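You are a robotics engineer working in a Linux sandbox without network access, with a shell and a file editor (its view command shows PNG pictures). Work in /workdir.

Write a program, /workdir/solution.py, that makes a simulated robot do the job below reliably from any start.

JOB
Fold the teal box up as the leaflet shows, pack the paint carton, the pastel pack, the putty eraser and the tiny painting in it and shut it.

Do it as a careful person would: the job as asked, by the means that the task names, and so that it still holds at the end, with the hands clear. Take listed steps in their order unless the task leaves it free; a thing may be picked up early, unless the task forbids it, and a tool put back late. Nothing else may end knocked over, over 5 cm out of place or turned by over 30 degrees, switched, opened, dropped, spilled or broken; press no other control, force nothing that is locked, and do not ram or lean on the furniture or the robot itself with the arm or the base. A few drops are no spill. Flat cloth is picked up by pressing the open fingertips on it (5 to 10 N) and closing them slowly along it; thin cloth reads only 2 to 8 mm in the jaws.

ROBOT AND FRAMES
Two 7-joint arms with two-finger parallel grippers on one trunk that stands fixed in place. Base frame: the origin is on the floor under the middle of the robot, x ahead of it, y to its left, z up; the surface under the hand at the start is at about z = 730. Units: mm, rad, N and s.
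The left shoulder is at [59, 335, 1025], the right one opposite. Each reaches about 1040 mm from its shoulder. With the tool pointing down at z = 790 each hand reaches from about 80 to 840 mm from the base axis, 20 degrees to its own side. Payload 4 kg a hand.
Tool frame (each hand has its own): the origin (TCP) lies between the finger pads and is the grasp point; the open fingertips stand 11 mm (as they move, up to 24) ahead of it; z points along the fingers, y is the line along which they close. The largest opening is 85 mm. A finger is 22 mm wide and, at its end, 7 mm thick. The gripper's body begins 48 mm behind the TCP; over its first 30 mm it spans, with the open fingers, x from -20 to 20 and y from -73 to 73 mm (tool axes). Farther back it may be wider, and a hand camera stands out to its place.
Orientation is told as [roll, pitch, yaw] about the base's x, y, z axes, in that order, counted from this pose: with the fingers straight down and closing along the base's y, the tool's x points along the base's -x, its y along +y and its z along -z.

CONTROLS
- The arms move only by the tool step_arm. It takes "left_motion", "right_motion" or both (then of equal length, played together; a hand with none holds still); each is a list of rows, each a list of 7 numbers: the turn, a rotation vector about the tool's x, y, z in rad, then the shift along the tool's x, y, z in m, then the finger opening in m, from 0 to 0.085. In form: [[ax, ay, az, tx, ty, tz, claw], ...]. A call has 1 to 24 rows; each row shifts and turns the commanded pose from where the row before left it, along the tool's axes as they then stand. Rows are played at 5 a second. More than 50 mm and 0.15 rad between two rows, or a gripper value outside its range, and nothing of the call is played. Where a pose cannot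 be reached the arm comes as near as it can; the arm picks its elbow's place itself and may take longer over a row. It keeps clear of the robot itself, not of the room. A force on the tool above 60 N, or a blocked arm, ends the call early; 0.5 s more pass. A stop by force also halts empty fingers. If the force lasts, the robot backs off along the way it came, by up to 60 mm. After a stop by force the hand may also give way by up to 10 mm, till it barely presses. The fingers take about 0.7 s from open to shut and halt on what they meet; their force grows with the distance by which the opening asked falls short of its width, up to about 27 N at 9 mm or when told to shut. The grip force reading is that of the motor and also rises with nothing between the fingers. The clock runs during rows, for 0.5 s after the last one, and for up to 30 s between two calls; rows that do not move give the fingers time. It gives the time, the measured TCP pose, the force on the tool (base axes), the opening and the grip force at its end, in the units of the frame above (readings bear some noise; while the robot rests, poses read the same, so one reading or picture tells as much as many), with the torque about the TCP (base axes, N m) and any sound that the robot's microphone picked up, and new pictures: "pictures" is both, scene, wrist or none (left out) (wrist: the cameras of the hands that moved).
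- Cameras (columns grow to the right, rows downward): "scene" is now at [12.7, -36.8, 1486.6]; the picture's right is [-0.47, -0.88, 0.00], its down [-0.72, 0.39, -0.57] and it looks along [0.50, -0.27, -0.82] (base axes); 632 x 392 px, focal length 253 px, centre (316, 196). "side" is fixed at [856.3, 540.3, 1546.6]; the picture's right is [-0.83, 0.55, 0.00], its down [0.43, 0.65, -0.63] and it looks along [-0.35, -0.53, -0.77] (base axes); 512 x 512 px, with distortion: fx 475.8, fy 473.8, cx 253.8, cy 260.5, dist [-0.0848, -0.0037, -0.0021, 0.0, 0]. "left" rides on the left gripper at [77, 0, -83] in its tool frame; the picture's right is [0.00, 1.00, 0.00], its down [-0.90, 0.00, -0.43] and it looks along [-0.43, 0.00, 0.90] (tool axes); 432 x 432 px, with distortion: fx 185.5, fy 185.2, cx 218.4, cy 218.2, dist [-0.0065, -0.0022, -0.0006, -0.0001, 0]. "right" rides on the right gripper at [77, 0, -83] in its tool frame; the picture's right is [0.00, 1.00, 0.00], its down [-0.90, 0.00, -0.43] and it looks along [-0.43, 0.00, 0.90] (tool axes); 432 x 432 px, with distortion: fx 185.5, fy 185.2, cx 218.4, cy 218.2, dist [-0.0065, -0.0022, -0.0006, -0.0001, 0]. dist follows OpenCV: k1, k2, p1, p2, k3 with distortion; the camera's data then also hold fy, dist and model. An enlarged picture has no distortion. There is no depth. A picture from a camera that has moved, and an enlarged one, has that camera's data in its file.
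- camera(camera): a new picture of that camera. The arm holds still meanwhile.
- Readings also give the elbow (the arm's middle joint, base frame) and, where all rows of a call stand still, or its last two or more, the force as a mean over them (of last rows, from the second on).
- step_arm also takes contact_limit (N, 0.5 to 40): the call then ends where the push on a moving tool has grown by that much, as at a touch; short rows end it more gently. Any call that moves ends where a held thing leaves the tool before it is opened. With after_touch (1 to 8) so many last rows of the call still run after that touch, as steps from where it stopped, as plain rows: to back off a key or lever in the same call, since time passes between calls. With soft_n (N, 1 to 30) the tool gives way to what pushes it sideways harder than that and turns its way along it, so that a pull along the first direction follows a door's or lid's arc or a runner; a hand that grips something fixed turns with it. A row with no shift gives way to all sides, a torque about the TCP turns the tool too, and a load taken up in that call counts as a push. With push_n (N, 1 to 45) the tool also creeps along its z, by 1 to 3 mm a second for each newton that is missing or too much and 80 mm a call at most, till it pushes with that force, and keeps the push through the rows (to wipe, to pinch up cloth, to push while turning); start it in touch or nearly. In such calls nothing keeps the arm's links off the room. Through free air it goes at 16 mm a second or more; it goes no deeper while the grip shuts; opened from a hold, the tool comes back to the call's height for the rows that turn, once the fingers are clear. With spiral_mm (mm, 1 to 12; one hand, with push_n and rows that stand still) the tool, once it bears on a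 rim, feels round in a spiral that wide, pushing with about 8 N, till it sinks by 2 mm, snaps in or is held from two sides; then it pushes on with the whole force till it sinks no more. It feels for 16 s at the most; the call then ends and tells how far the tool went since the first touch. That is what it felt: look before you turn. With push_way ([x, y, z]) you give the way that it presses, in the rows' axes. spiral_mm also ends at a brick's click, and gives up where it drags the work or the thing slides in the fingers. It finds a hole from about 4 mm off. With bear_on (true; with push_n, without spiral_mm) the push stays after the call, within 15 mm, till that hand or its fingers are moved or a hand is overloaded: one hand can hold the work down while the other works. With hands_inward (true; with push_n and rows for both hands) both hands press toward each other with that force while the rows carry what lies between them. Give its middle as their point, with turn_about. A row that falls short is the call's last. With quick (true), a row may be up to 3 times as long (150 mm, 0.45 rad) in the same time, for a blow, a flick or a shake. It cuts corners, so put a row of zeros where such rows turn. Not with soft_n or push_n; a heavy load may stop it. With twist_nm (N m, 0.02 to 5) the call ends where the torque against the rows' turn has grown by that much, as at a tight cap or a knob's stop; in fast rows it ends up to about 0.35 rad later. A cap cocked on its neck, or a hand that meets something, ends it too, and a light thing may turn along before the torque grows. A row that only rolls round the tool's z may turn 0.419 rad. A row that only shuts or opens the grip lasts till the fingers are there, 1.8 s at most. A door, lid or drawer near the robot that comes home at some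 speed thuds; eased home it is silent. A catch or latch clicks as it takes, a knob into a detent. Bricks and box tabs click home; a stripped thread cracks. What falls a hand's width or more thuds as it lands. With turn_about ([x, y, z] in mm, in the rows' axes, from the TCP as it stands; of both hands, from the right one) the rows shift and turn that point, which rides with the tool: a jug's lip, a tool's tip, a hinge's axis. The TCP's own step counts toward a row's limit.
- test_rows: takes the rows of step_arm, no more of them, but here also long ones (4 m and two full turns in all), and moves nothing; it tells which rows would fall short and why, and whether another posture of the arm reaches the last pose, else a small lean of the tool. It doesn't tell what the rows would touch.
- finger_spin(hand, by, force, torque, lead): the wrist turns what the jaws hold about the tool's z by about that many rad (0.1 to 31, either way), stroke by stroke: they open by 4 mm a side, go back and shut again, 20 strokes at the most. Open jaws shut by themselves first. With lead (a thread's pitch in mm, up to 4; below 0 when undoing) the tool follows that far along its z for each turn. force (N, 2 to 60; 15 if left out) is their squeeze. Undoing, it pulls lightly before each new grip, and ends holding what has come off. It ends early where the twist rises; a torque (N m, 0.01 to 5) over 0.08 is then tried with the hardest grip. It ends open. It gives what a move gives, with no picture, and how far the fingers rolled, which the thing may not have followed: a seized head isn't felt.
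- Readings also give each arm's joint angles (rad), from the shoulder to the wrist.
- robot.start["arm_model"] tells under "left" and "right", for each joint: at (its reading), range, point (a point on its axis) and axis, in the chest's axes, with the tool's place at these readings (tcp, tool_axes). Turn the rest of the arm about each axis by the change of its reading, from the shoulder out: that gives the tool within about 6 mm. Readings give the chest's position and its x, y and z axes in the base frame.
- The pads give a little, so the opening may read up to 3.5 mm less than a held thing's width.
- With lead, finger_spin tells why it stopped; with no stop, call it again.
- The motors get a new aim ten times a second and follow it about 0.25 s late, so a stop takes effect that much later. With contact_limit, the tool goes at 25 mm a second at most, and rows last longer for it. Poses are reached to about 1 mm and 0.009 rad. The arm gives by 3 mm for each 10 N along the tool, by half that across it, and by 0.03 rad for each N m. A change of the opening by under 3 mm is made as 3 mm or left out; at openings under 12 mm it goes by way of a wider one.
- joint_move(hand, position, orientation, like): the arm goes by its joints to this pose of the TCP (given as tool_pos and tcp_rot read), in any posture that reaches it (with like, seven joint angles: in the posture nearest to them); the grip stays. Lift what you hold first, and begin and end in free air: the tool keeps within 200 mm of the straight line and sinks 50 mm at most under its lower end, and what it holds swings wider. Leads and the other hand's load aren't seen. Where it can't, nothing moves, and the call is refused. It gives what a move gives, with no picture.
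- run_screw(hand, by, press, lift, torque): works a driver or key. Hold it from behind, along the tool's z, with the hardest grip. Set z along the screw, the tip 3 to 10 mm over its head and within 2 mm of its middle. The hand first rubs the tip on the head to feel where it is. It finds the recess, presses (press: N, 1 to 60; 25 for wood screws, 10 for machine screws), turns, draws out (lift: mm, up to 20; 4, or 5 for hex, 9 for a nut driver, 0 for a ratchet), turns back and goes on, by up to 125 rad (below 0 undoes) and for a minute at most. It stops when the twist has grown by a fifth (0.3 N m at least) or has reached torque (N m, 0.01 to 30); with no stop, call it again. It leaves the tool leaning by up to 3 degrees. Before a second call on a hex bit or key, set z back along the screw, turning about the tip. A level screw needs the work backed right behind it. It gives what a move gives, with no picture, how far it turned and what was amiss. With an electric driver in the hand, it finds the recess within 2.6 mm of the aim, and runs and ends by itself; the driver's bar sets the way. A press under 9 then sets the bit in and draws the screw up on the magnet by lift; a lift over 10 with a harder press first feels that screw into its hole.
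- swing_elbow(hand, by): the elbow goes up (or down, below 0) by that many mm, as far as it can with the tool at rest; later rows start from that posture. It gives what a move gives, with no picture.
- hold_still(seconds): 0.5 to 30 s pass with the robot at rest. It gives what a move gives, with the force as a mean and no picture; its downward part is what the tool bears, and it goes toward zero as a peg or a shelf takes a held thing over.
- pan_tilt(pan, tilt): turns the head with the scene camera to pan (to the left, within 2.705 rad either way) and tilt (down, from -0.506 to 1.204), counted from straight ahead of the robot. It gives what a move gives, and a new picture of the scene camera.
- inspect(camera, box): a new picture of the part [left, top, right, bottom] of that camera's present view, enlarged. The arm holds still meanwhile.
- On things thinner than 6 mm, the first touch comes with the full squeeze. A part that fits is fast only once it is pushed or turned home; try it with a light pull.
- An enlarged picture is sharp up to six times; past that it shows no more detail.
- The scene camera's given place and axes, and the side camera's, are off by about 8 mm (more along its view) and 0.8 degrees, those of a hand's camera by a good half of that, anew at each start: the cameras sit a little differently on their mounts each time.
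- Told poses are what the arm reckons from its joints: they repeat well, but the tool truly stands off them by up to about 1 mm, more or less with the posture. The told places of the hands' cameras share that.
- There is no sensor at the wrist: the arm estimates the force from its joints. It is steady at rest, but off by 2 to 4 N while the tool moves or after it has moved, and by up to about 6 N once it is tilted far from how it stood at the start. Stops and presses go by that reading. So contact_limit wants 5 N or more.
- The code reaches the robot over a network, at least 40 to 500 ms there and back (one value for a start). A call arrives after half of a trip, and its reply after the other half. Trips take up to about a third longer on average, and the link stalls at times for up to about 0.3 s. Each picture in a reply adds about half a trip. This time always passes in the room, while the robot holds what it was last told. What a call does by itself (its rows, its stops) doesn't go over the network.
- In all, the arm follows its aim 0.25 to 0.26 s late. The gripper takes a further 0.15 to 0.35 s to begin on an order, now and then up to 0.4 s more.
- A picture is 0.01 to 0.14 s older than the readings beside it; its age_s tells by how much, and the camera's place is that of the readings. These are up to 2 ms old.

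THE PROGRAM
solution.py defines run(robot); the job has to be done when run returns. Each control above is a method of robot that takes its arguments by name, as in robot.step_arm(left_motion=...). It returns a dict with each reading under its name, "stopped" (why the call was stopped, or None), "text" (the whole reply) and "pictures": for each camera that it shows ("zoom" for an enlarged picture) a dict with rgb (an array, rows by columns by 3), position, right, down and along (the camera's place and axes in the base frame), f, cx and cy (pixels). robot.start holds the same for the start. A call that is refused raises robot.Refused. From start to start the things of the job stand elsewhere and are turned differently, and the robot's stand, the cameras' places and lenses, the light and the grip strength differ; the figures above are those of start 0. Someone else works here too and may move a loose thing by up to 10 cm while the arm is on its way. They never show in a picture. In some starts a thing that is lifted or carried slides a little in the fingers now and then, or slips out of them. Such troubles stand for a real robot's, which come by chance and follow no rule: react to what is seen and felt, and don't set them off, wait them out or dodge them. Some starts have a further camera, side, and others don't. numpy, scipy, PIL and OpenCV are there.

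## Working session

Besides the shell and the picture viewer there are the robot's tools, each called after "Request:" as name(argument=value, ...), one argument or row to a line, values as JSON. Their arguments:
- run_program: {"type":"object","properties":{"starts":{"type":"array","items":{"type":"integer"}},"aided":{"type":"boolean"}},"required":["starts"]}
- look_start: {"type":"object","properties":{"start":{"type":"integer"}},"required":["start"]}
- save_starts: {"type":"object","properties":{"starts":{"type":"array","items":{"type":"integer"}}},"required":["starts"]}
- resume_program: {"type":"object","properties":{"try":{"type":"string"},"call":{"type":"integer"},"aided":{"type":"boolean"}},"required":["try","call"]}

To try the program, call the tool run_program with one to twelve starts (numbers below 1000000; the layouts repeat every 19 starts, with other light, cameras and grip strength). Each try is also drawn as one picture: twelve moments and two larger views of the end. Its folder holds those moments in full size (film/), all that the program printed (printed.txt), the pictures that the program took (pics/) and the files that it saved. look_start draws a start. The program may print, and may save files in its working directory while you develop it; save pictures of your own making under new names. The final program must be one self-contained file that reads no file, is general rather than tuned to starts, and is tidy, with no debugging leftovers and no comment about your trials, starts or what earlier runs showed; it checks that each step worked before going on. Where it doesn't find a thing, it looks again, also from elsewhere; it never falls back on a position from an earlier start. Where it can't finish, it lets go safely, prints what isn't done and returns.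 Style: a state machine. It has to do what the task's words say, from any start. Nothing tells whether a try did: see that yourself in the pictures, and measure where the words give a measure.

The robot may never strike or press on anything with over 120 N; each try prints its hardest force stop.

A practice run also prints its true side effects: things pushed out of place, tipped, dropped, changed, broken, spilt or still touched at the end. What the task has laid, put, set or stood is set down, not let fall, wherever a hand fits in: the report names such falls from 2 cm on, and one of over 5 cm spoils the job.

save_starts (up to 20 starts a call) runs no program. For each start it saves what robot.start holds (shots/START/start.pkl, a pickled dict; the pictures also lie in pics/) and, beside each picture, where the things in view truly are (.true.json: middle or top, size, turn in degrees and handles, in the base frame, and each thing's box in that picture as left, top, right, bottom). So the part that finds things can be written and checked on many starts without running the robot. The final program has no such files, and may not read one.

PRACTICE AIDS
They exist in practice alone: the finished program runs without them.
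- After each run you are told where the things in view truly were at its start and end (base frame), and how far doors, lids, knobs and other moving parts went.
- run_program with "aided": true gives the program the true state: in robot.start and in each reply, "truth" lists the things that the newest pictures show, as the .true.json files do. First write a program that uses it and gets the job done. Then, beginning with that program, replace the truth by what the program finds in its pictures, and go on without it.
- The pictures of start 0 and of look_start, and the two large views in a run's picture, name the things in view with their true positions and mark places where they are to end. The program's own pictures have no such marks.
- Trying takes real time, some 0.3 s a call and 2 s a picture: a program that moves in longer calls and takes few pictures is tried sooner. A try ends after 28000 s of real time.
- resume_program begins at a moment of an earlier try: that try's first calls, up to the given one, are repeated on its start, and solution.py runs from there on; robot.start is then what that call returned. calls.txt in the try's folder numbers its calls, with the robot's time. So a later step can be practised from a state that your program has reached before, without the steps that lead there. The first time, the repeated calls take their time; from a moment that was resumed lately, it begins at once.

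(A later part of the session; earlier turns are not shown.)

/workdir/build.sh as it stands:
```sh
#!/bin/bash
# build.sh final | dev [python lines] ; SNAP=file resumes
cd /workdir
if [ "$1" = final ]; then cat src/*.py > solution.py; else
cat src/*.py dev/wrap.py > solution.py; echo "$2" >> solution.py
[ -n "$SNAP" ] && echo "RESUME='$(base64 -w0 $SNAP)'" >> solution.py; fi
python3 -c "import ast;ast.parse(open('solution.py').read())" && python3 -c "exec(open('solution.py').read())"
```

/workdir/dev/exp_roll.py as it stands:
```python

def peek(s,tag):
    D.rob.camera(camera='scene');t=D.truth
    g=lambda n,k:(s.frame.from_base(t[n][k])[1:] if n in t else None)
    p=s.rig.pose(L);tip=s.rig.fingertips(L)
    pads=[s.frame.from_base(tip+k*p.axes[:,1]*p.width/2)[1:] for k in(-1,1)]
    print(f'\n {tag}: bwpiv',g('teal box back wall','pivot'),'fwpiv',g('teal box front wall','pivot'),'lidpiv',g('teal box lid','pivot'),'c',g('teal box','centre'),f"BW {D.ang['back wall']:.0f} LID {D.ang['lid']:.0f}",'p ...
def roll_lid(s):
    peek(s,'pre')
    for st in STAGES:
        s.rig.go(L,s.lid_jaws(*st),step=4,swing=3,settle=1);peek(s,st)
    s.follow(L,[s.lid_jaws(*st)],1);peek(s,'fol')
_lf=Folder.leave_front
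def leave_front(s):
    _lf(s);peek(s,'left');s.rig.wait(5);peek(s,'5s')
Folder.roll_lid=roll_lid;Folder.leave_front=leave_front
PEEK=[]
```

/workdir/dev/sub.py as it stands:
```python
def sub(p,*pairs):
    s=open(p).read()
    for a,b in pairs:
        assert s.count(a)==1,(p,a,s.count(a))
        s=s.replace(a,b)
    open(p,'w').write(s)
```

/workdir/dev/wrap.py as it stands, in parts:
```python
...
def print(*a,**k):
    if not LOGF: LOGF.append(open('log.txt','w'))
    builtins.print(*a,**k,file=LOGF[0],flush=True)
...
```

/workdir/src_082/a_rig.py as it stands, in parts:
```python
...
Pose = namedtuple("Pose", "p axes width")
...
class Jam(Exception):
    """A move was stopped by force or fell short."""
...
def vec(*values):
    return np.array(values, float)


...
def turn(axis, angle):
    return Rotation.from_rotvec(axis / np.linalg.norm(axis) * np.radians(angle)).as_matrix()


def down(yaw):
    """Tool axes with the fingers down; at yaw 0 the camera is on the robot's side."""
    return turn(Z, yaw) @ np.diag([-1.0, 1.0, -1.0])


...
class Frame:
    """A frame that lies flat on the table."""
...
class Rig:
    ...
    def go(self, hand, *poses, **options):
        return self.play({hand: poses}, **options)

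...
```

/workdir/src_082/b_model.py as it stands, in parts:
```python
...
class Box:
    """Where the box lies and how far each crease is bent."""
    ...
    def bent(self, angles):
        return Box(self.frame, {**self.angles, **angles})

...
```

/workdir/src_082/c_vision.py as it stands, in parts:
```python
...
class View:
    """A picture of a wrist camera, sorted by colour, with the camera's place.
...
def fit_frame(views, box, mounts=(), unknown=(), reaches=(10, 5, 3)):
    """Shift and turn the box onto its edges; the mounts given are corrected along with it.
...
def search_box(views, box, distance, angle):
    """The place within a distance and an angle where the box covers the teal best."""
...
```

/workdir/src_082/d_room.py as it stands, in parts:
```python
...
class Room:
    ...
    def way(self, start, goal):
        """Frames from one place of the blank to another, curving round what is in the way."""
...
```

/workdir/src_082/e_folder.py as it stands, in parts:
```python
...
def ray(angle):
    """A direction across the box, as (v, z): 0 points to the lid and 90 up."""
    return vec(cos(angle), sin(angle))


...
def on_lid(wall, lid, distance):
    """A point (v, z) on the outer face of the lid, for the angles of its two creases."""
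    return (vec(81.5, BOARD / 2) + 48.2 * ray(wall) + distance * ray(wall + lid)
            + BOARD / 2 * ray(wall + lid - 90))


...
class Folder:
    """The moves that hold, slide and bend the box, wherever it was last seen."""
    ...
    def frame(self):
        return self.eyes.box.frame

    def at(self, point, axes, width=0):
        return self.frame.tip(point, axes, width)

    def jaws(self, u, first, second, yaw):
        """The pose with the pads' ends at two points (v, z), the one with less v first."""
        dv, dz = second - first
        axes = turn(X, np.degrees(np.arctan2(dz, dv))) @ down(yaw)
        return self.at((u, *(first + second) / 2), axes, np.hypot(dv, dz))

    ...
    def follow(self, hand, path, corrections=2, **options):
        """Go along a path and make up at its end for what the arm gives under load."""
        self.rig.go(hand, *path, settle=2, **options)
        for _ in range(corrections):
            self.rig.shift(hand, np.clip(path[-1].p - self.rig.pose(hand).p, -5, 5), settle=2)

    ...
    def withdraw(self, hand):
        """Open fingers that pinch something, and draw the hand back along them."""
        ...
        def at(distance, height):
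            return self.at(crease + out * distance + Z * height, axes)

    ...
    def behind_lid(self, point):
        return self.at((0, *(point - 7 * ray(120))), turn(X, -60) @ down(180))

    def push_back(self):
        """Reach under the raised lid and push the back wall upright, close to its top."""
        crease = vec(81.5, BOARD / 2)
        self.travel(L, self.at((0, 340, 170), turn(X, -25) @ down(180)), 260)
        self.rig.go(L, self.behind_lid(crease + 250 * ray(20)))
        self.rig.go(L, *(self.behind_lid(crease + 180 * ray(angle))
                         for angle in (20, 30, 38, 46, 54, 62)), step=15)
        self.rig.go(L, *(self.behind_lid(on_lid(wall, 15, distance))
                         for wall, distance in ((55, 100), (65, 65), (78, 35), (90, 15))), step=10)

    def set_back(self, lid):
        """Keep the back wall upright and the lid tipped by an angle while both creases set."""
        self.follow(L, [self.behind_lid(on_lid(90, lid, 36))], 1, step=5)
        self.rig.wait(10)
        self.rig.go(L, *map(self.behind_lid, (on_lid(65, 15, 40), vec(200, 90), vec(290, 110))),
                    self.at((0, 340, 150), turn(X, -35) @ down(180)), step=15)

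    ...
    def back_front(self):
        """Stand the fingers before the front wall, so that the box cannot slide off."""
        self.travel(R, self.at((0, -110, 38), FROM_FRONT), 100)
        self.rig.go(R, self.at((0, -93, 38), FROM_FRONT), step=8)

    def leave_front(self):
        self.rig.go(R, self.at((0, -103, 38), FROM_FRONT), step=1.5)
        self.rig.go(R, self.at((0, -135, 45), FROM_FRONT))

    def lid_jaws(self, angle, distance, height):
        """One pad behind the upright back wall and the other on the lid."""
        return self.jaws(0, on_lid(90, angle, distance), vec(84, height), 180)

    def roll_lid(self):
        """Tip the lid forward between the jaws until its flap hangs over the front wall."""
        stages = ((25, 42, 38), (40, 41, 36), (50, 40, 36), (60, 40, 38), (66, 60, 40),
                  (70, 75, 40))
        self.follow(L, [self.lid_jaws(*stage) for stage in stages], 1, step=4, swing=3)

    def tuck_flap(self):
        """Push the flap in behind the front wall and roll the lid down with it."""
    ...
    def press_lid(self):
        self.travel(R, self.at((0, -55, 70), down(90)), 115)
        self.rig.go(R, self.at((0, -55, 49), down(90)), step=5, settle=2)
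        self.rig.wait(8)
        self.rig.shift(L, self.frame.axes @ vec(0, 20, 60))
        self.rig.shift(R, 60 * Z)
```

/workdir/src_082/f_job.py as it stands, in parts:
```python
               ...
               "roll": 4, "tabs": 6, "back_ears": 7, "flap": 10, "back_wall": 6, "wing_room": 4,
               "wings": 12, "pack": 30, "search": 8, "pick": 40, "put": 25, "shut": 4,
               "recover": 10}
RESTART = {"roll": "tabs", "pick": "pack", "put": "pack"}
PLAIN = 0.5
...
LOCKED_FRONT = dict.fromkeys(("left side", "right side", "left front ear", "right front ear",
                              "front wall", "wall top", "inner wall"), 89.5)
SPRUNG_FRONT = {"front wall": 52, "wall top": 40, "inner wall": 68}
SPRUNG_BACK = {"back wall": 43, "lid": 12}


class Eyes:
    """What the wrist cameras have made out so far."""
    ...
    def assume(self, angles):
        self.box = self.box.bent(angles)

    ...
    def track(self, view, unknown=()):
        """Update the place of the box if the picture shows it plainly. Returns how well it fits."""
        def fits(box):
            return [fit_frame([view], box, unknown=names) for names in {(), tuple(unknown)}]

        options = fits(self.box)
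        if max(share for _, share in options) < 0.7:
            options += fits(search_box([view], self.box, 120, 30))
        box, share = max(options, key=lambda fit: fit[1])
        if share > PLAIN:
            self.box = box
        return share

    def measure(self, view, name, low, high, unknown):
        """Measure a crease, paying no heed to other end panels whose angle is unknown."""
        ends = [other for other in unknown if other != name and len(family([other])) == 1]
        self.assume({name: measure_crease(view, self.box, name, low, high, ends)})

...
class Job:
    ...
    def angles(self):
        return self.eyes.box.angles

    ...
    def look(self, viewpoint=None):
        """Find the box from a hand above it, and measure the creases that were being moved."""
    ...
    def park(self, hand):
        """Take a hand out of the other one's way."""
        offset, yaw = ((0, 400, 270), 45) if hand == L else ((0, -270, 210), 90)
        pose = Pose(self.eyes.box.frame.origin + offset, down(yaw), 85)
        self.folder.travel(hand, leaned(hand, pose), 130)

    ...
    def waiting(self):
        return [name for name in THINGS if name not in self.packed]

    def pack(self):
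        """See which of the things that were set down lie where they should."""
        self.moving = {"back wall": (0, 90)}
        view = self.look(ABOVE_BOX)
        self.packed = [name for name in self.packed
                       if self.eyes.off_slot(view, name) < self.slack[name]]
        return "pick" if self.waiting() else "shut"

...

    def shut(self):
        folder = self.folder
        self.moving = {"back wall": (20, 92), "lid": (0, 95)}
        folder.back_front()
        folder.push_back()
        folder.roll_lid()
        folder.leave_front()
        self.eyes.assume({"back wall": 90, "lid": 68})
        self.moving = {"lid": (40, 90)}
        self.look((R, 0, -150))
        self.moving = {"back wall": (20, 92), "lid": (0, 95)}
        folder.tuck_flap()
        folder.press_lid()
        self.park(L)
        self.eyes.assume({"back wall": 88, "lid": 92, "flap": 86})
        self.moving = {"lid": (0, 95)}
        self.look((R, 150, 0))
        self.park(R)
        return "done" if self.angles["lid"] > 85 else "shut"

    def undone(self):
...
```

```bash
cd /workdir; cut -c1-230 $(ls -d runs/* | tail -1)/log.txt
```

```text
== shut #434 t1089
    push_back #440 l [-0.3 83.2 58.3] F[ 4.2 -2.2  3.6] w0 el649 | r [ -0.  -93.3  38.5] F[ 1.  -0.   1.2] w0 el-80 | 
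 pre: bwpiv [81.8  0.9] fwpiv [-81.2   0.9] lidpiv [82.8 48.9] c [0.2 0.9] BW 89 LID 16 pads [83.2 58.3] [83.2 58.3] FL [-2.2  3.6] FR [-0.   1.2]
 (25, 42, 38): bwpiv [83.9 13.9] fwpiv [-79.2   0.9] lidpiv [79.8 61.9] c [2.3 7.9] BW 90 LID 18 pads [86.4 37.6] [67.2 89.3] FL [-1.5  0.8] FR [-1.1  0.9]
 (40, 41, 36): bwpiv [80.8  0.9] fwpiv [-82.4   0.9] lidpiv [79.8 48.9] c [-0.8  0.9] BW 90 LID 23 pads [86.9 35.4] [57.9 83.8] FL [-0.9  2.1] FR [-2.2  0.5]
 (50, 40, 36): bwpiv [80.8  0.9] fwpiv [-82.4   1.9] lidpiv [79.8 48.9] c [-0.8  0.9] BW 90 LID 30 pads [86.5 36.3] [52.2 80.1] FL [-0.7  4.8] FR [-2.1  0.6]
 (60, 40, 38): bwpiv [80.8  0.9] fwpiv [-82.4   0.9] lidpiv [79.8 48.9] c [-0.8  0.9] BW 91 LID 36 pads [87.  38.3] [47.8 73.7] FL [-1.8  3.9] FR [-2.2  0.5]
 (63, 50, 39): bwpiv [79.8  0.9] fwpiv [-83.4   0.9] lidpiv [79.8 48.9] c [-1.8  0.9] BW 91 LID 42 pads [87.9 39. ] [38.4 76.2] FL [-0.2  2.2] FR [-3.2  0.8]
 (66, 60, 40): bwpiv [80.8  0.9] fwpiv [-83.4   0.9] lidpiv [79.6 48.9] c [-0.8  0.9] BW 90 LID 49 pads [87.6 40.1] [27.6 77.8] FL [-1.2  3.9] FR [-2.7  1. ]
 (70, 75, 40): bwpiv [80.8  0.9] fwpiv [-82.2   0.9] lidpiv [79.6 48.9] c [-0.8  0.9] BW 90 LID 63 pads [86.  41.2] [11.6 79.1] FL [0.7 3.4] FR [-2.3  0.7]
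 fol: bwpiv [80.8  0.9] fwpiv [-82.2   0.9] lidpiv [80.6 48.9] c [-0.8  0.9] BW 90 LID 65 pads [85.6 39.6] [10.8 77.8] FL [0.4 3.2] FR [-2.3  0.8]
     roll_lid #458 l [-0.5 48.2 58.7] F[2.3 0.4 3.2] w84 el446 | r [  0.  -93.5  38.8] F[ 0.7 -2.3  0.8] w0 el-80 | 
 left: bwpiv [70.6  0.9] fwpiv [-92.4   0.9] lidpiv [70.6 48.9] c [-11.    0.9] BW 90 LID 66 pads [84.2 39.4] [10.9 76.7] FL [-0.9  3.6] FR [1.2 0.6]
 5s: bwpiv [70.6  0.9] fwpiv [-92.4   0.9] lidpiv [70.6 48.9] c [-11.    0.9] BW 90 LID 66 pads [84.3 39.4] [11.  76.7] FL [-1.3  3.8] FR [1.6 0.5]
  #465 sh 0.89 mv [-0.4 -8.8] err [0.6 2.4] -0.3 | FW=89 WT=87 LS=89 LFE=90 IW=92 BW=90 RS=90 RFE=90 LBE=90 RBE=90 FL=45 RWg=91 LID=66 LWg=87 | LID 68/66
    tuck_flap #475 l [-0.6 46.6 46.3] F[ 1.1 -0.7  5.1] w79 el309 | r [  0.2 -91.2  56. ] F[ 1.4  1.  -0.1] w0 el-21 | 
    press_lid #481 l [ -0.6  66.1 105.3] F[ 0.5 -1.1  0.2] w77 el331 | r [ -0.1 -54.7 109.3] F[ 1.4  1.3 -0.8] w0 el-27 | 
  #484 sh 0.77 mv [ 0.4 -0.4] err [1.7 0.9] -0.1 | BW=87 FL=86 LID=94 | LID 90/94
END done #485 t1191 FW=89 WT=87 LS=89 LFE=90 IW=92 BW=87 RS=90 RFE=90 LBE=90 RBE=89 FL=86 RWg=90 LID=94 LWg=87
```

```bash
cd /workdir; SNAP=runs/084_start961/snap_0434_shut.bin ./build.sh dev "$(cat dev/exp_roll.py)
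def roll_lid(s):
    peek(s,'pre')
    s.rig.go(L,s.behind_lid(vec(83,38)),step=4);peek(s,'low')
    s.rig.go(L,*(s.lid_jaws(22,r,40) for r in range(2,75,6)),step=4,swing=3);peek(s,'open')
    for st in ((30,74,40),(40,74,40),(50,75,40),(60,75,40),(70,75,40)):
        s.rig.go(L,s.lid_jaws(*st),step=4,swing=3,settle=1);peek(s,st)
    s.follow(L,[s.lid_jaws(*st)],1);peek(s,'fol')
Folder.roll_lid=roll_lid"
```

```text
(no output)
```

Request:
resume_program(
  try="084_start961",
  call=434,
  aided=true,
)

```text
start 961: the program ran to its end; ended at 1194 s after 51 calls; force stops 0; side effects: none; picture: runs/086_start961/film.png
truly, at the start (base frame, mm): teal box middle [397.0, 15.0, 731.0], turned -2.0 degrees; paint carton middle [353.0, -354.0, 740.0], turned -177.0 degrees; teal box inside top [397.0, 17.0, 733.0], turned -2.0 degrees; pastel pack middle [300.0, -237.0, 739.0], turned 62.0 degrees; putty eraser middle [406.0, -223.0, 738.0], turned -170.0 degrees; tiny painting middle [624.0, -404.0, 738.0], turned 60.0 degrees; teal box front wall middle [393.0, -91.0, 731.0], turned to -0.0 degrees (shut 90.0, open 0.0); teal box wall top middle [392.0, -118.0, 731.0], turned to -0.0 degrees (shut 90.0, open 0.0); teal box left side middle [271.0, 20.0, 731.0], turned to 0.0 degrees (shut 90.0, open 0.0); teal box left front ear middle [268.0, -88.0, 731.0], turned to -0.0 degrees (shut 90.0, open 0.0); teal box inner wall middle [391.0, -145.0, 731.0], turned to -0.0 degrees (shut 90.0, open 0.0); teal box back wall middle [401.0, 121.0, 731.0], turned to -0.0 degrees (shut 90.0, open 0.0); teal box right side middle [523.0, 10.0, 731.0], turned to 0.0 degrees (shut 90.0, open 0.0); teal box right front ear middle [518.0, -97.0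, 731.0], turned to -0.0 degrees (shut 90.0, open 0.0); teal box left back ear middle [276.0, 125.0, 731.0], turned to 0.0 degrees (shut 90.0, open 0.0); teal box right back ear middle [526.0, 115.0, 731.0], turned to 0.0 degrees (shut 90.0, open 0.0)
truly, at the end (base frame, mm): teal box middle [386.0, 112.0, 731.0], turned -12.0 degrees; paint carton middle [326.0, 102.0, 743.0], turned 78.0 degrees; teal box inside top [386.0, 114.0, 733.0], turned -12.0 degrees; pastel pack middle [380.0, 79.0, 742.0], turned 78.0 degrees; putty eraser middle [388.0, 136.0, 741.0], turned 167.0 degrees; tiny painting middle [433.0, 65.0, 741.0], turned 79.0 degrees; teal box wall top middle [370.0, 35.0, 780.0], turned to 86.2 degrees (shut 90.0, open 0.0); teal box lid flap middle [371.0, 44.0, 771.0], turned to 89.7 degrees (shut 90.0, open 0.0); teal box front wall middle [369.0, 32.0, 756.0], turned to 89.4 degrees (shut 90.0, open 0.0); teal box inner wall middle [370.0, 39.0, 756.0], turned to 93.0 degrees (shut 90.0, open 0.0); teal box lid middle [387.0, 120.0, 785.0], turned to 88.7 degrees (shut 90.0, open 0.0); box leaflet middle [679.0, -93.0, 863.0], turned -94.0 degrees; teal box right lid wing middle [481.0, 96.0, 767.0], turned to 90.2 degrees (shut 90.0, open 0.0); teal box right side middle [485.0, 92.0, 756.0], turned to 89.7 degrees (shut 90.0, open 0.0); teal box left lid wing middle [291.0, 135.0, 767.0], turned to 87.6 degrees (shut 90.0, open 0.0); teal box left side middle [286.0, 133.0, 756.0], turned to 89.1 degrees (shut 90.0, open 0.0)
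truly, parts that move: teal box front wall turns from 90 (shut) to 0 (open) degrees: -0 at the start, -0 to 90.6 on the way, 89.4 at the end; teal box wall top turns from 90 (shut) to 0 (open) degrees: -0 at the start, -0 to 87.9 on the way, 86.2 at the end; teal box left side turns from 90 (shut) to 0 (open) degrees: 0 at the start, 0 to 89.3 on the way, 89.1 at the end; teal box left front ear turns from 90 (shut) to 0 (open) degrees: -0 at the start, -0 to -0 on the way, -0 at the end; teal box inner wall turns from 90 (shut) to 0 (open) degrees: -0 at the start, -0 to 93 on the way, 93 at the end; teal box back wall turns from 90 (shut) to 0 (open) degrees: -0 at the start, -0 to 91.5 on the way, 87 at the end; teal box right side turns from 90 (shut) to 0 (open) degrees: 0 at the start, 0 to 90 on the way, 89.7 at the end; teal box right front ear turns from 90 (shut) to 0 (open) degrees: -0 at the start, -0 to -0 on the way, -0 at the end
END done #485 t1194 FW=89 WT=86 LS=89 LFE=90 IW=93 BW=87 RS=90 RFE=90 LBE=89 RBE=92 FL=90 RWg=90 LID=89 LWg=88 | survey1 place2 sides5 front_ears3 front_wall3 roll1 tabs1 back_ears3 flap2 back_wall2 wing_room1 wings5 pack7 pick7 put6 shut1 | stops 0
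```

```bash
cd /workdir; cut -c1-230 $(ls -d runs/* | tail -1)/log.txt
```

```text
== shut #434 t1089
    push_back #440 l [-0.2 83.3 58.2] F[ 3.9 -2.5  2.9] w0 el649 | r [ -0.1 -93.3  39.2] F[1.2 1.3 1.8] w0 el-80 | 
 pre: bwpiv [81.8  0.9] fwpiv [-81.2   0.9] lidpiv [82.8 48.9] c [0.2 0.9] BW 89 LID 16 pads [83.3 58.2] [83.3 58.2] FL [-2.5  2.9] FR [1.3 1.8]
 low: bwpiv [81.8  0.9] fwpiv [-81.2   0.9] lidpiv [84.7 48.9] c [0.2 0.9] BW 86 LID 13 pads [88.2 31.3] [88.2 31.3] FL [-3.3  2.4] FR [0.4 1.2]
 open: bwpiv [80.  81.9] fwpiv [-63.7   4.9] lidpiv [ 57.5 123.9] c [ 8.6 43.9] BW 90 LID 13 pads [86.9 40.1] [ 58.2 120.3] FL [0.3 2.3] FR [-3.4  1.2]
 (30, 74, 40): bwpiv [78.  73.9] fwpiv [-68.8   1.9] lidpiv [ 57.5 116.9] c [ 4.7 37.9] BW 90 LID 13 pads [87.7 40.5] [ 50.2 114.8] FL [4.8 4.4] FR [-7.7  1. ]
 (40, 74, 40): bwpiv [77.1 66.9] fwpiv [-72.8   0.9] lidpiv [ 56.7 110.9] c [ 1.6 33.9] BW 91 LID 13 pads [89.7 42.5] [ 42.5 109. ] FL [12.   8.6] FR [-10.7   0.7]
 (50, 75, 40): bwpiv [77.1 59.9] fwpiv [-75.7   0.9] lidpiv [ 58.8 103.9] c [ 0.6 30.9] BW 91 LID 13 pads [90.4 43.3] [35.4 99.7] FL [14.9  9.8] FR [-13.6   0.3]
 (60, 75, 40): bwpiv [75.3 55.9] fwpiv [-77.7   0.9] lidpiv [ 58.  100.9] c [-1.2 28.9] BW 92 LID 29 pads [92.2 44. ] [30.4 90.4] FL [20.8 13. ] FR [-16.2  -0.3]
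 (70, 75, 40): bwpiv [81.   0.9] fwpiv [-82.    0.9] lidpiv [80.  48.9] c [-0.6  0.9] BW 91 LID 61 pads [85.5 40.3] [11.9 78.3] FL [-0.1  3.8] FR [-3.7  1.6]
 fol: bwpiv [81.   0.9] fwpiv [-82.    0.9] lidpiv [80.  48.9] c [-0.6  0.9] BW 91 LID 63 pads [84.9 39.9] [10.5 77.8] FL [-1.2  3.6] FR [-3.6  1.2]
     roll_lid #458 l [-0.4 47.7 58.8] F[ 3.4 -1.2  3.6] w84 el446 | r [  0.4 -93.2  39.3] F[ 1.4 -3.6  1.2] w0 el-80 | 
 left: bwpiv [72.   0.9] fwpiv [-92.2   0.9] lidpiv [70.8 48.9] c [-10.6   0.9] BW 91 LID 67 pads [83.1 39.4] [10.8 76.3] FL [-2.4  3.6] FR [1.3 0.3]
 5s: bwpiv [71.   0.9] fwpiv [-92.2   0.9] lidpiv [70.8 48.9] c [-10.6   0.9] BW 91 LID 67 pads [83.1 39.4] [10.8 76.3] FL [-2.6  3.7] FR [1.3 0.6]
  #465 sh 0.85 mv [ 1.1 -9. ] err [0.7 1.4] -0.2 | FW=89 WT=86 LS=89 LFE=90 IW=93 BW=90 RS=90 RFE=90 LBE=90 RBE=92 FL=37 RWg=91 LID=67 LWg=87 | LID 68/67
    tuck_flap #475 l [ 0.3 47.1 46.5] F[1.9 0.4 7.8] w80 el311 | r [  1.5 -90.5  56.1] F[ 1.6  1.3 -1. ] w0 el-20 | 
    press_lid #481 l [ -0.2  65.9 104. ] F[ 2.8 -2.3  2.2] w77 el330 | r [  0.8 -54.7 121. ] F[ 0.5  1.  -0.8] w0 el-31 | 
  #484 sh 0.72 mv [0.6 0.5] err [0.7 0.9] -0.8 | BW=87 FL=90 LID=89 | LID 87/89
END done #485 t1194 FW=89 WT=86 LS=89 LFE=90 IW=93 BW=87 RS=90 RFE=90 LBE=89 RBE=92 FL=90 RWg=90 LID=89 LWg=88
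```

```bash
cd /workdir; SNAP=runs/084_start961/snap_0434_shut.bin ./build.sh dev "$(cat dev/exp_roll.py)
def roll_lid(s):
    peek(s,'pre')
    for a,r in ((30,36),(40,36),(50,36),(60,36),(66,55),(70,80)):
        s.rig.go(L,s.at((0,*on_lid(90,a,r)),turn(X,a-90)@down(180)),step=4,swing=3);peek(s,(a,r))
    pad=on_lid(90,70,78)
    s.rig.go(L,*(s.jaws(0,pad,pad+w*ray(-14),180) for w in np.linspace(12,84,13)),step=4,swing=3,settle=3);peek(s,'open')
    s.follow(L,[s.lid_jaws(70,75,40)],1,step=4,swing=3);peek(s,'fol')
Folder.roll_lid=roll_lid"
```

```text
(no output)
```

Request:
resume_program(
  try="084_start961",
  call=434,
  aided=true,
)

```text
start 961: the program ran to its end; ended at 1196 s after 51 calls; force stops 0; side effects: none; picture: runs/087_start961/film.png
truly, at the start (base frame, mm): teal box middle [397.0, 15.0, 731.0], turned -2.0 degrees; paint carton middle [353.0, -354.0, 740.0], turned -177.0 degrees; teal box inside top [397.0, 17.0, 733.0], turned -2.0 degrees; pastel pack middle [300.0, -237.0, 739.0], turned 62.0 degrees; putty eraser middle [406.0, -223.0, 738.0], turned -170.0 degrees; tiny painting middle [624.0, -404.0, 738.0], turned 60.0 degrees; teal box front wall middle [393.0, -91.0, 731.0], turned to -0.0 degrees (shut 90.0, open 0.0); teal box wall top middle [392.0, -118.0, 731.0], turned to -0.0 degrees (shut 90.0, open 0.0); teal box left side middle [271.0, 20.0, 731.0], turned to 0.0 degrees (shut 90.0, open 0.0); teal box left front ear middle [268.0, -88.0, 731.0], turned to -0.0 degrees (shut 90.0, open 0.0); teal box inner wall middle [391.0, -145.0, 731.0], turned to -0.0 degrees (shut 90.0, open 0.0); teal box back wall middle [401.0, 121.0, 731.0], turned to -0.0 degrees (shut 90.0, open 0.0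); teal box right side middle [523.0, 10.0, 731.0], turned to 0.0 degrees (shut 90.0, open 0.0); teal box right front ear middle [518.0, -97.0, 731.0], turned to -0.0 degrees (shut 90.0, open 0.0); teal box left back ear middle [276.0, 125.0, 731.0], turned to 0.0 degrees (shut 90.0, open 0.0); teal box right back ear middle [526.0, 115.0, 731.0], turned to 0.0 degrees (shut 90.0, open 0.0)
truly, at the end (base frame, mm): teal box middle [386.0, 122.0, 731.0], turned -11.0 degrees; paint carton middle [331.0, 133.0, 743.0], turned 79.0 degrees; teal box inside top [386.0, 123.0, 733.0], turned -11.0 degrees; pastel pack middle [384.0, 101.0, 742.0], turned 80.0 degrees; putty eraser middle [393.0, 164.0, 741.0], turned 169.0 degrees; tiny painting middle [442.0, 112.0, 741.0], turned 79.0 degrees; teal box wall top middle [371.0, 45.0, 780.0], turned to 86.2 degrees (shut 90.0, open 0.0); teal box front wall middle [370.0, 41.0, 756.0], turned to 89.4 degrees (shut 90.0, open 0.0); teal box inner wall middle [372.0, 48.0, 756.0], turned to 93.1 degrees (shut 90.0, open 0.0); teal box lid flap middle [372.0, 53.0, 755.0], turned to 85.4 degrees (shut 90.0, open 0.0); box leaflet middle [679.0, -93.0, 863.0], turned -94.0 degrees; teal box lid middle [387.0, 129.0, 777.0], turned to 94.2 degrees (shut 90.0, open 0.0); teal box right side middle [486.0, 102.0, 756.0], turned to 89.9 degrees (shut 90.0, open 0.0); teal box left side middle [286.0, 141.0, 756.0], turned to 89.4 degrees (shut 90.0, open 0.0); teal box left lid wing middle [291.0, 145.0, 759.0], turned to 87.8 degrees (shut 90.0, open 0.0); teal box back wall middle [402.0, 203.0, 756.0], turned to 87.5 degrees (shut 90.0, open 0.0)
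truly, parts that move: teal box front wall turns from 90 (shut) to 0 (open) degrees: -0 at the start, -0 to 90.5 on the way, 89.4 at the end; teal box wall top turns from 90 (shut) to 0 (open) degrees: -0 at the start, -0 to 87.9 on the way, 86.2 at the end; teal box left side turns from 90 (shut) to 0 (open) degrees: 0 at the start, 0 to 89.4 on the way, 89.4 at the end; teal box left front ear turns from 90 (shut) to 0 (open) degrees: -0 at the start, -0 to -0 on the way, -0 at the end; teal box inner wall turns from 90 (shut) to 0 (open) degrees: -0 at the start, -0 to 93.1 on the way, 93.1 at the end; teal box back wall turns from 90 (shut) to 0 (open) degrees: -0 at the start, -0 to 91.3 on the way, 87.5 at the end; teal box right side turns from 90 (shut) to 0 (open) degrees: 0 at the start, 0 to 90 on the way, 89.9 at the end; teal box right front ear turns from 90 (shut) to 0 (open) degrees: -0 at the start, -0 to -0 on the way, -0 at the end
END done #485 t1195 FW=89 WT=86 LS=89 LFE=90 IW=93 BW=88 RS=90 RFE=90 LBE=89 RBE=90 FL=85 RWg=90 LID=94 LWg=88 | survey1 place2 sides5 front_ears3 front_wall3 roll1 tabs1 back_ears3 flap2 back_wall2 wing_room1 wings5 pack7 pick7 put6 shut1 | stops 0
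```

```bash
cd /workdir; cut -c1-230 $(ls -d runs/* | tail -1)/log.txt
```

```text
== shut #434 t1089
    push_back #440 l [-0.2 83.3 58.2] F[ 3.9 -2.5  2.9] w0 el649 | r [ -0.1 -93.3  39.2] F[1.2 1.3 1.8] w0 el-80 | 
 pre: bwpiv [81.8  0.9] fwpiv [-81.2   0.9] lidpiv [82.8 48.9] c [0.2 0.9] BW 89 LID 16 pads [83.3 58.2] [83.3 58.2] FL [-2.5  2.9] FR [1.3 1.8]
 (30, 36): bwpiv [80.  21.9] fwpiv [-81.2   0.9] lidpiv [73.7 69.9] c [-0.6 11.9] BW 91 LID 22 pads [69.  81.1] [69.  81.1] FL [2.3 1.9] FR [-7.1  2.4]
 (40, 36): bwpiv [79.8  0.9] fwpiv [-84.1   0.9] lidpiv [78.8 48.9] c [-1.6  0.9] BW 91 LID 32 pads [63.7 79.1] [63.7 79.1] FL [4.  3.9] FR [-5.2  1.6]
 (50, 36): bwpiv [79.8  0.9] fwpiv [-84.1   0.9] lidpiv [78.8 48.9] c [-1.6  0.9] BW 91 LID 44 pads [55.8 75. ] [55.8 75. ] FL [0.1 2.7] FR [-4.2  0.5]
 (60, 36): bwpiv [79.8  0.9] fwpiv [-83.2   0.9] lidpiv [78.8 48.9] c [-1.6  0.9] BW 91 LID 55 pads [51.1 70.1] [51.1 70.1] FL [0.  4.4] FR [-3.6  0.4]
 (66, 55): bwpiv [80.8  0.9] fwpiv [-82.2   0.9] lidpiv [79.8 48.9] c [-0.6  0.9] BW 91 LID 64 pads [32.4 73.8] [32.4 73.8] FL [-2.4  2.8] FR [-3.5  0.8]
 (70, 80): bwpiv [82.8  0.9] fwpiv [-81.2   0.9] lidpiv [81.8 48.9] c [0.4 0.9] BW 91 LID 69 pads [ 7.6 78.5] [ 7.6 78.5] FL [-2.   2.2] FR [-1.5  1.2]
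 open: bwpiv [82.8  0.9] fwpiv [-80.2   0.9] lidpiv [81.8 48.9] c [1.4 0.9] BW 90 LID 70 pads [90.9 57.5] [ 8.9 78. ] FL [-2.8  2.6] FR [0.8 0.6]
 fol: bwpiv [82.8  0.9] fwpiv [-80.2   0.9] lidpiv [81.8 48.9] c [1.4 0.9] BW 90 LID 70 pads [83.8 39.7] [11.1 76.7] FL [-3.3  2.1] FR [-0.2  0.2]
     roll_lid #458 l [-0.7 47.4 58.2] F[ 2.2 -3.3  2.1] w82 el450 | r [ -0.3 -92.9  38.5] F[ 0.6 -0.2  0.2] w0 el-80 | 
 left: bwpiv [82.8  0.9] fwpiv [-80.2   0.9] lidpiv [81.8 48.9] c [1.4 0.9] BW 90 LID 70 pads [83.8 39.7] [11.1 76.7] FL [-3.7  2.2] FR [2.4 0. ]
 5s: bwpiv [82.8  0.9] fwpiv [-80.2   0.9] lidpiv [81.8 48.9] c [1.4 0.9] BW 90 LID 70 pads [83.8 39.7] [11.1 76.7] FL [-4.1  2.1] FR [2.1 0.2]
  #465 sh 0.90 mv [-1.4  1.3] err [-0.4  0.3] -0.2 | FW=89 WT=87 LS=89 LFE=90 IW=92 BW=90 RS=90 RFE=90 LBE=90 RBE=90 FL=44 RWg=91 LID=70 LWg=87 | LID 70/70
    tuck_flap #476 l [ 0.1 45.6 44.6] F[ 0.1 -0.8  4.3] w77 el321 | r [  0.4 -92.2  56.7] F[ 1.1  1.6 -1.4] w0 el-17 | 
    press_lid #481 l [ -0.2  65.7 104.5] F[ 1.8 -1.2  2.1] w78 el341 | r [  0.1 -55.2 108.7] F[ 1.6  1.7 -1.8] w0 el-22 | 
  #484 sh 0.73 mv [2.6 0. ] err [1.5 0.9] 0.1 | BW=88 FL=85 LID=94 | LID 91/94
END done #485 t1195 FW=89 WT=86 LS=89 LFE=90 IW=93 BW=88 RS=90 RFE=90 LBE=89 RBE=90 FL=85 RWg=90 LID=94 LWg=88
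```

```bash
cd /workdir
python3 - <<'E'
exec(open('dev/sub.py').read())
sub('src/e_folder.py',
('''        """Reach under the raised lid and push the back wall upright, close to its top."""''',
 '''        """Reach under the raised lid and push the back wall up, sliding down toward it."""'''),
('''((55, 100), (65, 65), (78, 35), (90, 15))), step=10)''','''((55, 100), (65, 65), (78, 35))), step=10)'''),
('''both creases set."""
''','''both creases set."""
        self.rig.go(L, self.behind_lid(on_lid(90, 15, 15)), step=10)
'''),
('''        """Tip the lid forward between the jaws until its flap hangs over the front wall."""
        stages = ((25, 42, 38), (40, 41, 36), (50, 40, 36), (60, 40, 38), (66, 60, 40),
                  (70, 75, 40))
        self.follow(L, [self.lid_jaws(*stage) for stage in stages], 1, step=4, swing=3)
''','''        """Tip the lid until its flap hangs over the front wall, then take it between the jaws.

        The fingers stay shut while the push is hard, since one alone would give way.
        """
        stages = ((30, 32), (40, 32), (50, 32), (60, 36), (66, 55), (70, 80))
        path = [self.at((0, *on_lid(90, angle, distance)), turn(X, angle - 90) @ down(180))
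                for angle, distance in stages]
        pad = on_lid(90, 70, 78)
        path += [self.jaws(0, pad, pad + width * ray(-14), 180) for width in range(12, 85, 6)]
        self.rig.go(L, *path, step=4, swing=3, settle=3)
        self.follow(L, [self.lid_jaws(70, 75, 40)], 1, step=4, swing=3)
'''))
sub('src/f_job.py',
('''"put": 25, "shut": 4,
               "recover": 10}''','''"put": 25, "lid": 4,
               "tuck": 4, "inspect": 6, "recover": 10}'''),
('''RESTART = {"roll": "tabs", "pick": "pack", "put": "pack"}''','''RESTART = {"roll": "tabs", "pick": "pack", "put": "pack", "tuck": "inspect"}'''),
('''SPRUNG_BACK = {"back wall": 43, "lid": 12}''','''SPRUNG_BACK = {"back wall": 43, "lid": 12}
SPRUNG_LID = {"back wall": 46, "lid": 19, "flap": 42}'''),
('''            options += fits(search_box([view], self.box, 120, 30))
''','''            options += fits(search_box([view], self.box, 120, 30))
            if self.box.angles["lid"] > 45:
                sprung = search_box([view], self.box.bent(SPRUNG_LID), 120, 30)
                options.append(fit_frame([view], sprung))
'''),
('''if self.waiting() else "shut"''','''if self.waiting() else "lid"'''),
('''    def shut(self):
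        folder = self.folder
        self.moving = {"back wall": (20, 92), "lid": (0, 95)}
        folder.back_front()
        folder.push_back()
        folder.roll_lid()
        folder.leave_front()
        self.eyes.assume({"back wall": 90, "lid": 68})
        self.moving = {"lid": (40, 90)}
        self.look((R, 0, -150))
        self.moving = {"back wall": (20, 92), "lid": (0, 95)}
        folder.tuck_flap()
        folder.press_lid()
        self.park(L)
        self.eyes.assume({"back wall": 88, "lid": 92, "flap": 86})
        self.moving = {"lid": (0, 95)}
        self.look((R, 150, 0))
        self.park(R)
        return "done" if self.angles["lid"] > 85 else "shut"
''','''    def lid(self):
        """Bring the lid forward and see whether the left hand holds it ready for tucking."""
        self.folder.back_front()
        self.folder.push_back()
        self.folder.roll_lid()
        self.folder.leave_front()
        self.eyes.assume({"back wall": 90, "lid": 70})
        self.moving = {"lid": (0, 95)}
        self.look((R, 0, -150))
        if self.angles["lid"] > 60:
            return "tuck"
        self.folder.withdraw(L)
        return "inspect"

    def tuck(self):
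        self.moving = {"lid": (0, 95)}
        self.folder.tuck_flap()
        self.folder.press_lid()
        return "inspect"

    def inspect(self):
        """See whether the lid stays shut with the hands off."""
        self.park(L)
        self.eyes.assume({"back wall": 88, "lid": 92, "flap": 86})
        self.moving = {"lid": (0, 95)}
        self.look((R, 150, 0))
        self.park(R)
        return "done" if self.angles["lid"] > 85 else "lid"
'''))
E
cat > dev/chk_sprung.py <<'E'
import json,glob,pickle
exec(''.join(open(f).read() for f in sorted(glob.glob('/workdir/src/*.py'))))
def load(n):
    d=json.load(open(f'/workdir/runs/083_start961/pics/{n}_right.json'))
    d={k:(np.array(v) if isinstance(v,list) else v) for k,v in d.items()}
    d['rgb']=cv2.imread(f'/workdir/runs/083_start961/pics/{n}_right.png')[...,::-1].copy()
    cam=np.array([d['right'],d['down'],d['along']]).T
    ct=np.array([[0,1,0],[-.9,0,-.43],[-.43,0,.9]]).T
    return View(d,Pose(vec(0,0,0),cam@np.linalg.inv(ct),85),np.zeros(6),np.zeros(2))
base={**LOCKED_FRONT,'left back ear':89,'right back ear':89,'left wing':88,'right wing':85,'flap':45}
shut={"back wall": 88, "lid": 92, "flap": 86}
def trial(tag,v,box):
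    e=Eyes(None);e.box=box
    sp=fit_frame([v],search_box([v],box.bent(SPRUNG_LID),120,30))[1]
    s=e.track(v,{'lid':(0,95)});e.measure(v,'lid',0,95,{'lid':0})
    print(tag,f'share {s:.2f} sprung {sp:.2f}',e.box.frame.origin[:2].round(),round(e.box.frame.yaw),e.box.angles['back wall'],e.box.angles['lid'])
trial(491,load(491),Box(Frame(380,123,-11,730),{**base,'back wall':90,'lid':70}))
for n in (510,512,514): trial(n,load(n),Box(Frame(358,82,-12,730),{**base,**shut}))
for f in sorted(glob.glob('/workdir/runs/08[12]_*/views.pkl')):
    for x in pickle.load(open(f,'rb'))[-2:]:
        cam=dict(x['cam']);cam['rgb']=cv2.imdecode(cam['rgb'],1)
        v=View(cam,Pose(*x['tool']),x['mount'],np.zeros(2))
        trial(f.split('/')[-2]+f" true {x['tang']['lid']:.0f}",v,Box(Frame(x['est'][0],x['est'][1],x['est'][3],x['est'][2]),x['angles']))
E
python3 dev/chk_sprung.py
```

```text
491 share 0.44 sprung 0.26 [380. 123.] -11 90 -1.5
510 share 0.58 sprung 0.58 [353.   4.] -12 46 20.0
512 share 0.67 sprung 0.67 [353.   6.] -12 46 18.0
514 share 0.68 sprung 0.68 [352.   7.] -11 46 17.5
081_start171 true 70 share 0.91 sprung 0.47 [458. 141.] -2 90 69.5
081_start171 true 94 share 0.76 sprung 0.41 [460. 140.] -3 88 90.5
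081_start172 true 66 share 0.81 sprung 0.45 [457. 140.] 0 90 67.5
081_start172 true 93 share 0.77 sprung 0.43 [458. 138.] 0 88 90.5
081_start174 true 66 share 0.84 sprung 0.42 [448. 135.] -1 90 66.0
081_start174 true 94 share 0.72 sprung 0.51 [449. 135.] -1 88 91.5
081_start178 true 67 share 0.84 sprung 0.46 [431. 161.] -1 90 68.5
081_start178 true 95 share 0.68 sprung 0.44 [432. 157.] -1 88 92.0
081_start179 true 67 share 0.92 sprung 0.45 [462. 132.] -2 90 68.0
081_start179 true 93 share 0.76 sprung 0.40 [462. 130.] -2 88 90.5
081_start180 true 69 share 0.89 sprung 0.47 [461. 149.] -1 90 69.5
081_start180 true 93 share 0.78 sprung 0.39 [462. 147.] -1 88 90.0
081_start181 true 69 share 0.86 sprung 0.45 [458. 153.] -1 90 69.0
081_start181 true 95 share 0.66 sprung 0.40 [461. 154.] -1 88 92.5
082_start176 true 67 share 0.92 sprung 0.46 [545.  66.] -2 90 67.5
082_start176 true 94 share 0.71 sprung 0.39 [545.  64.] -1 88 90.0
082_start183 true 65 share 0.86 sprung 0.42 [455. 125.] 0 90 65.0
082_start183 true 94 share 0.75 sprung 0.45 [455. 121.] 0 88 91.5
082_start184 true 69 share 0.90 sprung 0.46 [462. 147.] 359 90 69.5
082_start184 true 94 share 0.72 sprung 0.38 [464. 145.] 359 88 91.0
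082_start185 true 67 share 0.84 sprung 0.43 [461. 137.] -1 90 66.5
082_start185 true 93 share 0.78 sprung 0.41 [462. 135.] -1 88 90.5
082_start186 true 64 share 0.74 sprung 0.45 [448. 144.] -1 90 65.5
082_start186 true 94 share 0.67 sprung 0.44 [448. 143.] -1 88 92.5
082_start187 true 68 share 0.86 sprung 0.46 [462. 141.] -1 90 68.5
082_start187 true 93 share 0.75 sprung 0.40 [463. 142.] -1 88 90.0
082_start188 true 66 share 0.83 sprung 0.47 [462. 119.] -1 90 65.5
082_start188 true 93 share 0.75 sprung 0.40 [462. 118.] -1 88 90.0
082_start189 true 69 share 0.85 sprung 0.47 [446. 164.] 0 90 70.0
082_start189 true 94 share 0.74 sprung 0.44 [448. 162.] 0 88 90.5
```

```bash
cd /workdir; python3 - <<'E'
exec(open('dev/sub.py').read())
sub('src/f_job.py',
('''        self.look((R, 0, -150))
        if self.angles["lid"] > 60:
            return "tuck"
''','''        with suppress(GiveUp):
            self.look((R, 0, -150))
            if self.angles["lid"] > 60:
                return "tuck"
'''))
E
cat > dev/exp_spoil.py <<'E'
_restore=restore
def restore(job,blob):
    s=_restore(job,blob);return 'lid' if s=='shut' else s
_roll=Folder.roll_lid;_tuck=Folder.tuck_flap;N=Counter()
def roll_lid(s):
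    N['r']+=1
    if N['r']>1: return _roll(s)
    s.rig.go(L,*(s.at((0,*on_lid(90,a,32)),turn(X,a-90)@down(180)) for a in (30,40,48)),step=4,swing=3)
def tuck_flap(s):
    N['t']+=1
    if N['t']>1: return _tuck(s)
    s.rig.go(L,s.lid_jaws(78,75,40),step=3);raise Jam('test')
E
SNAP=runs/084_start961/snap_0434_shut.bin ./build.sh dev "$(cat dev/exp_spoil.py)
Folder.roll_lid=roll_lid;Folder.tuck_flap=tuck_flap"
```

```text
(no output)
```

Request:
resume_program(
  try="084_start961",
  call=434,
  aided=true,
)

```text
start 961: the program ran to its end; ended at 1216 s after 56 calls; force stops 0; side effects: none; picture: runs/088_start961/film.png
truly, at the start (base frame, mm): teal box middle [397.0, 15.0, 731.0], turned -2.0 degrees; paint carton middle [353.0, -354.0, 740.0], turned -177.0 degrees; teal box inside top [397.0, 17.0, 733.0], turned -2.0 degrees; pastel pack middle [300.0, -237.0, 739.0], turned 62.0 degrees; putty eraser middle [406.0, -223.0, 738.0], turned -170.0 degrees; tiny painting middle [624.0, -404.0, 738.0], turned 60.0 degrees; teal box front wall middle [393.0, -91.0, 731.0], turned to -0.0 degrees (shut 90.0, open 0.0); teal box wall top middle [392.0, -118.0, 731.0], turned to -0.0 degrees (shut 90.0, open 0.0); teal box left side middle [271.0, 20.0, 731.0], turned to 0.0 degrees (shut 90.0, open 0.0); teal box left front ear middle [268.0, -88.0, 731.0], turned to -0.0 degrees (shut 90.0, open 0.0); teal box inner wall middle [391.0, -145.0, 731.0], turned to -0.0 degrees (shut 90.0, open 0.0); teal box back wall middle [401.0, 121.0, 731.0], turned to -0.0 degrees (shut 90.0, open 0.0); teal box right side middle [523.0, 10.0, 731.0], turned to 0.0 degrees (shut 90.0, open 0.0); teal box right front ear middle [518.0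, -97.0, 731.0], turned to -0.0 degrees (shut 90.0, open 0.0); teal box left back ear middle [276.0, 125.0, 731.0], turned to 0.0 degrees (shut 90.0, open 0.0); teal box right back ear middle [526.0, 115.0, 731.0], turned to 0.0 degrees (shut 90.0, open 0.0)
truly, at the end (base frame, mm): teal box middle [377.0, 78.0, 731.0], turned -11.0 degrees; paint carton middle [322.0, 89.0, 743.0], turned 79.0 degrees; teal box inside top [377.0, 80.0, 733.0], turned -11.0 degrees; pastel pack middle [374.0, 58.0, 742.0], turned 80.0 degrees; putty eraser middle [384.0, 122.0, 741.0], turned 169.0 degrees; tiny painting middle [433.0, 69.0, 741.0], turned 79.0 degrees; teal box wall top middle [362.0, 1.0, 780.0], turned to 87.2 degrees (shut 90.0, open 0.0); teal box front wall middle [361.0, -2.0, 756.0], turned to 89.4 degrees (shut 90.0, open 0.0); teal box inner wall middle [362.0, 5.0, 756.0], turned to 92.0 degrees (shut 90.0, open 0.0); teal box lid flap middle [395.0, 170.0, 935.0], turned to 41.5 degrees (shut 90.0, open 0.0); teal box right side middle [476.0, 58.0, 756.0], turned to 89.9 degrees (shut 90.0, open 0.0); teal box lid middle [398.0, 186.0, 845.0], turned to 42.0 degrees (shut 90.0, open 0.0); box leaflet middle [679.0, -93.0, 863.0], turned -94.0 degrees; teal box left lid wing middle [298.0, 187.0, 847.0], turned to 85.6 degrees (shut 90.0, open 0.0); teal box left side middle [277.0, 97.0, 756.0], turned to 89.2 degrees (shut 90.0, open 0.0); teal box right lid wing middle [489.0, 149.0, 847.0], turned to 91.0 degrees (shut 90.0, open 0.0)
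truly, parts that move: teal box front wall turns from 90 (shut) to 0 (open) degrees: -0 at the start, -0 to 90.5 on the way, 89.4 at the end; teal box wall top turns from 90 (shut) to 0 (open) degrees: -0 at the start, -0 to 87.9 on the way, 87.2 at the end; teal box left side turns from 90 (shut) to 0 (open) degrees: 0 at the start, 0 to 89.3 on the way, 89.2 at the end; teal box left front ear turns from 90 (shut) to 0 (open) degrees: -0 at the start, -0 to -0 on the way, -0 at the end; teal box inner wall turns from 90 (shut) to 0 (open) degrees: -0 at the start, -0 to 92 on the way, 92 at the end; teal box back wall turns from 90 (shut) to 0 (open) degrees: -0 at the start, -0 to 90.6 on the way, 49.8 at the end; teal box right side turns from 90 (shut) to 0 (open) degrees: 0 at the start, 0 to 90 on the way, 89.9 at the end; teal box right front ear turns from 90 (shut) to 0 (open) degrees: -0 at the start, -0 to -0 on the way, -0 at the end
END done #490 t1216 FW=89 WT=87 LS=89 LFE=90 IW=92 BW=50 RS=90 RFE=90 LBE=88 RBE=88 FL=42 RWg=91 LID=42 LWg=86 | survey1 place2 sides5 front_ears3 front_wall3 roll1 tabs1 back_ears3 flap2 back_wall2 wing_room1 wings5 pack7 pick7 put6 lid2 inspect2 tuck1 recover1 | stops 0
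```

```bash
cd /workdir; cut -c1-230 $(ls -d runs/* | tail -1)/log.txt
```

```text
== lid #434 t1089
    push_back #440 l [-0.3 95.  77.8] F[ 3.1 -3.8  2.3] w0 el649 | r [ -0.1 -93.2  39.2] F[1.1 1.7 1.8] w0 el-80 | FW=89 WT=88 LS=89 LFE=90 IW=91 BW=78 RS=90 RFE=90 LBE=89 RBE=89 FL=45 RWg=91 LID=15 LWg=86 [-1.2  0.6]
     roll_lid #442 l [ 0.3 60.5 73.3] F[1.8 0.8 2.4] w0 el554 | r [  0.4 -95.   38.7] F[ 0.2 -3.1  1.2] w0 el-80 | BW=91 LID=40 [-0.6 -2.7]
  #447 sh 0.30 mv [-0.1 -5.4] err [0.9 1.4] -0.4 | LID=36 | LID 32/36
== inspect #450 t1126
  #453 sh 0.76 mv [ -0.1 -39.9] err [1.1 0.2] -0.2 | BW=46 LID=18 | LID 18/18
== lid #454 t1138
    push_back #460 l [-0.7 95.4 76.3] F[ 3.4 -2.3  2.9] w0 el634 | r [  0.9 -93.1  38.4] F[0.1 0.3 0.9] w0 el-152 | BW=75 LID=21 [-1.2  0.7]
     roll_lid #466 l [ 0.8 48.2 58.4] F[ 1.4 -3.   4.1] w82 el410 | r [  1.  -93.   38.1] F[0.3 0.7 0.5] w0 el-152 | BW=90 FL=41 LID=70 LWg=87 [-0.9  0.8]
  #471 sh 0.88 mv [-0.3  1.5] err [0.7 1. ] 0.0 |  | LID 70/70
== tuck #471 t1180
== recover #472 t1182
  #486 sh 0.86 mv [0.8 0.9] err [1.3 1.8] -0.2 | LID=42 LWg=86 | LID 86/42
== inspect #486 t1206
  #489 sh 0.76 mv [-0.5 -2.2] err [ 0.9 -0.5] 0.2 | BW=50 | LID 91/42
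END done #490 t1216 FW=89 WT=87 LS=89 LFE=90 IW=92 BW=50 RS=90 RFE=90 LBE=88 RBE=88 FL=42 RWg=91 LID=42 LWg=86
```

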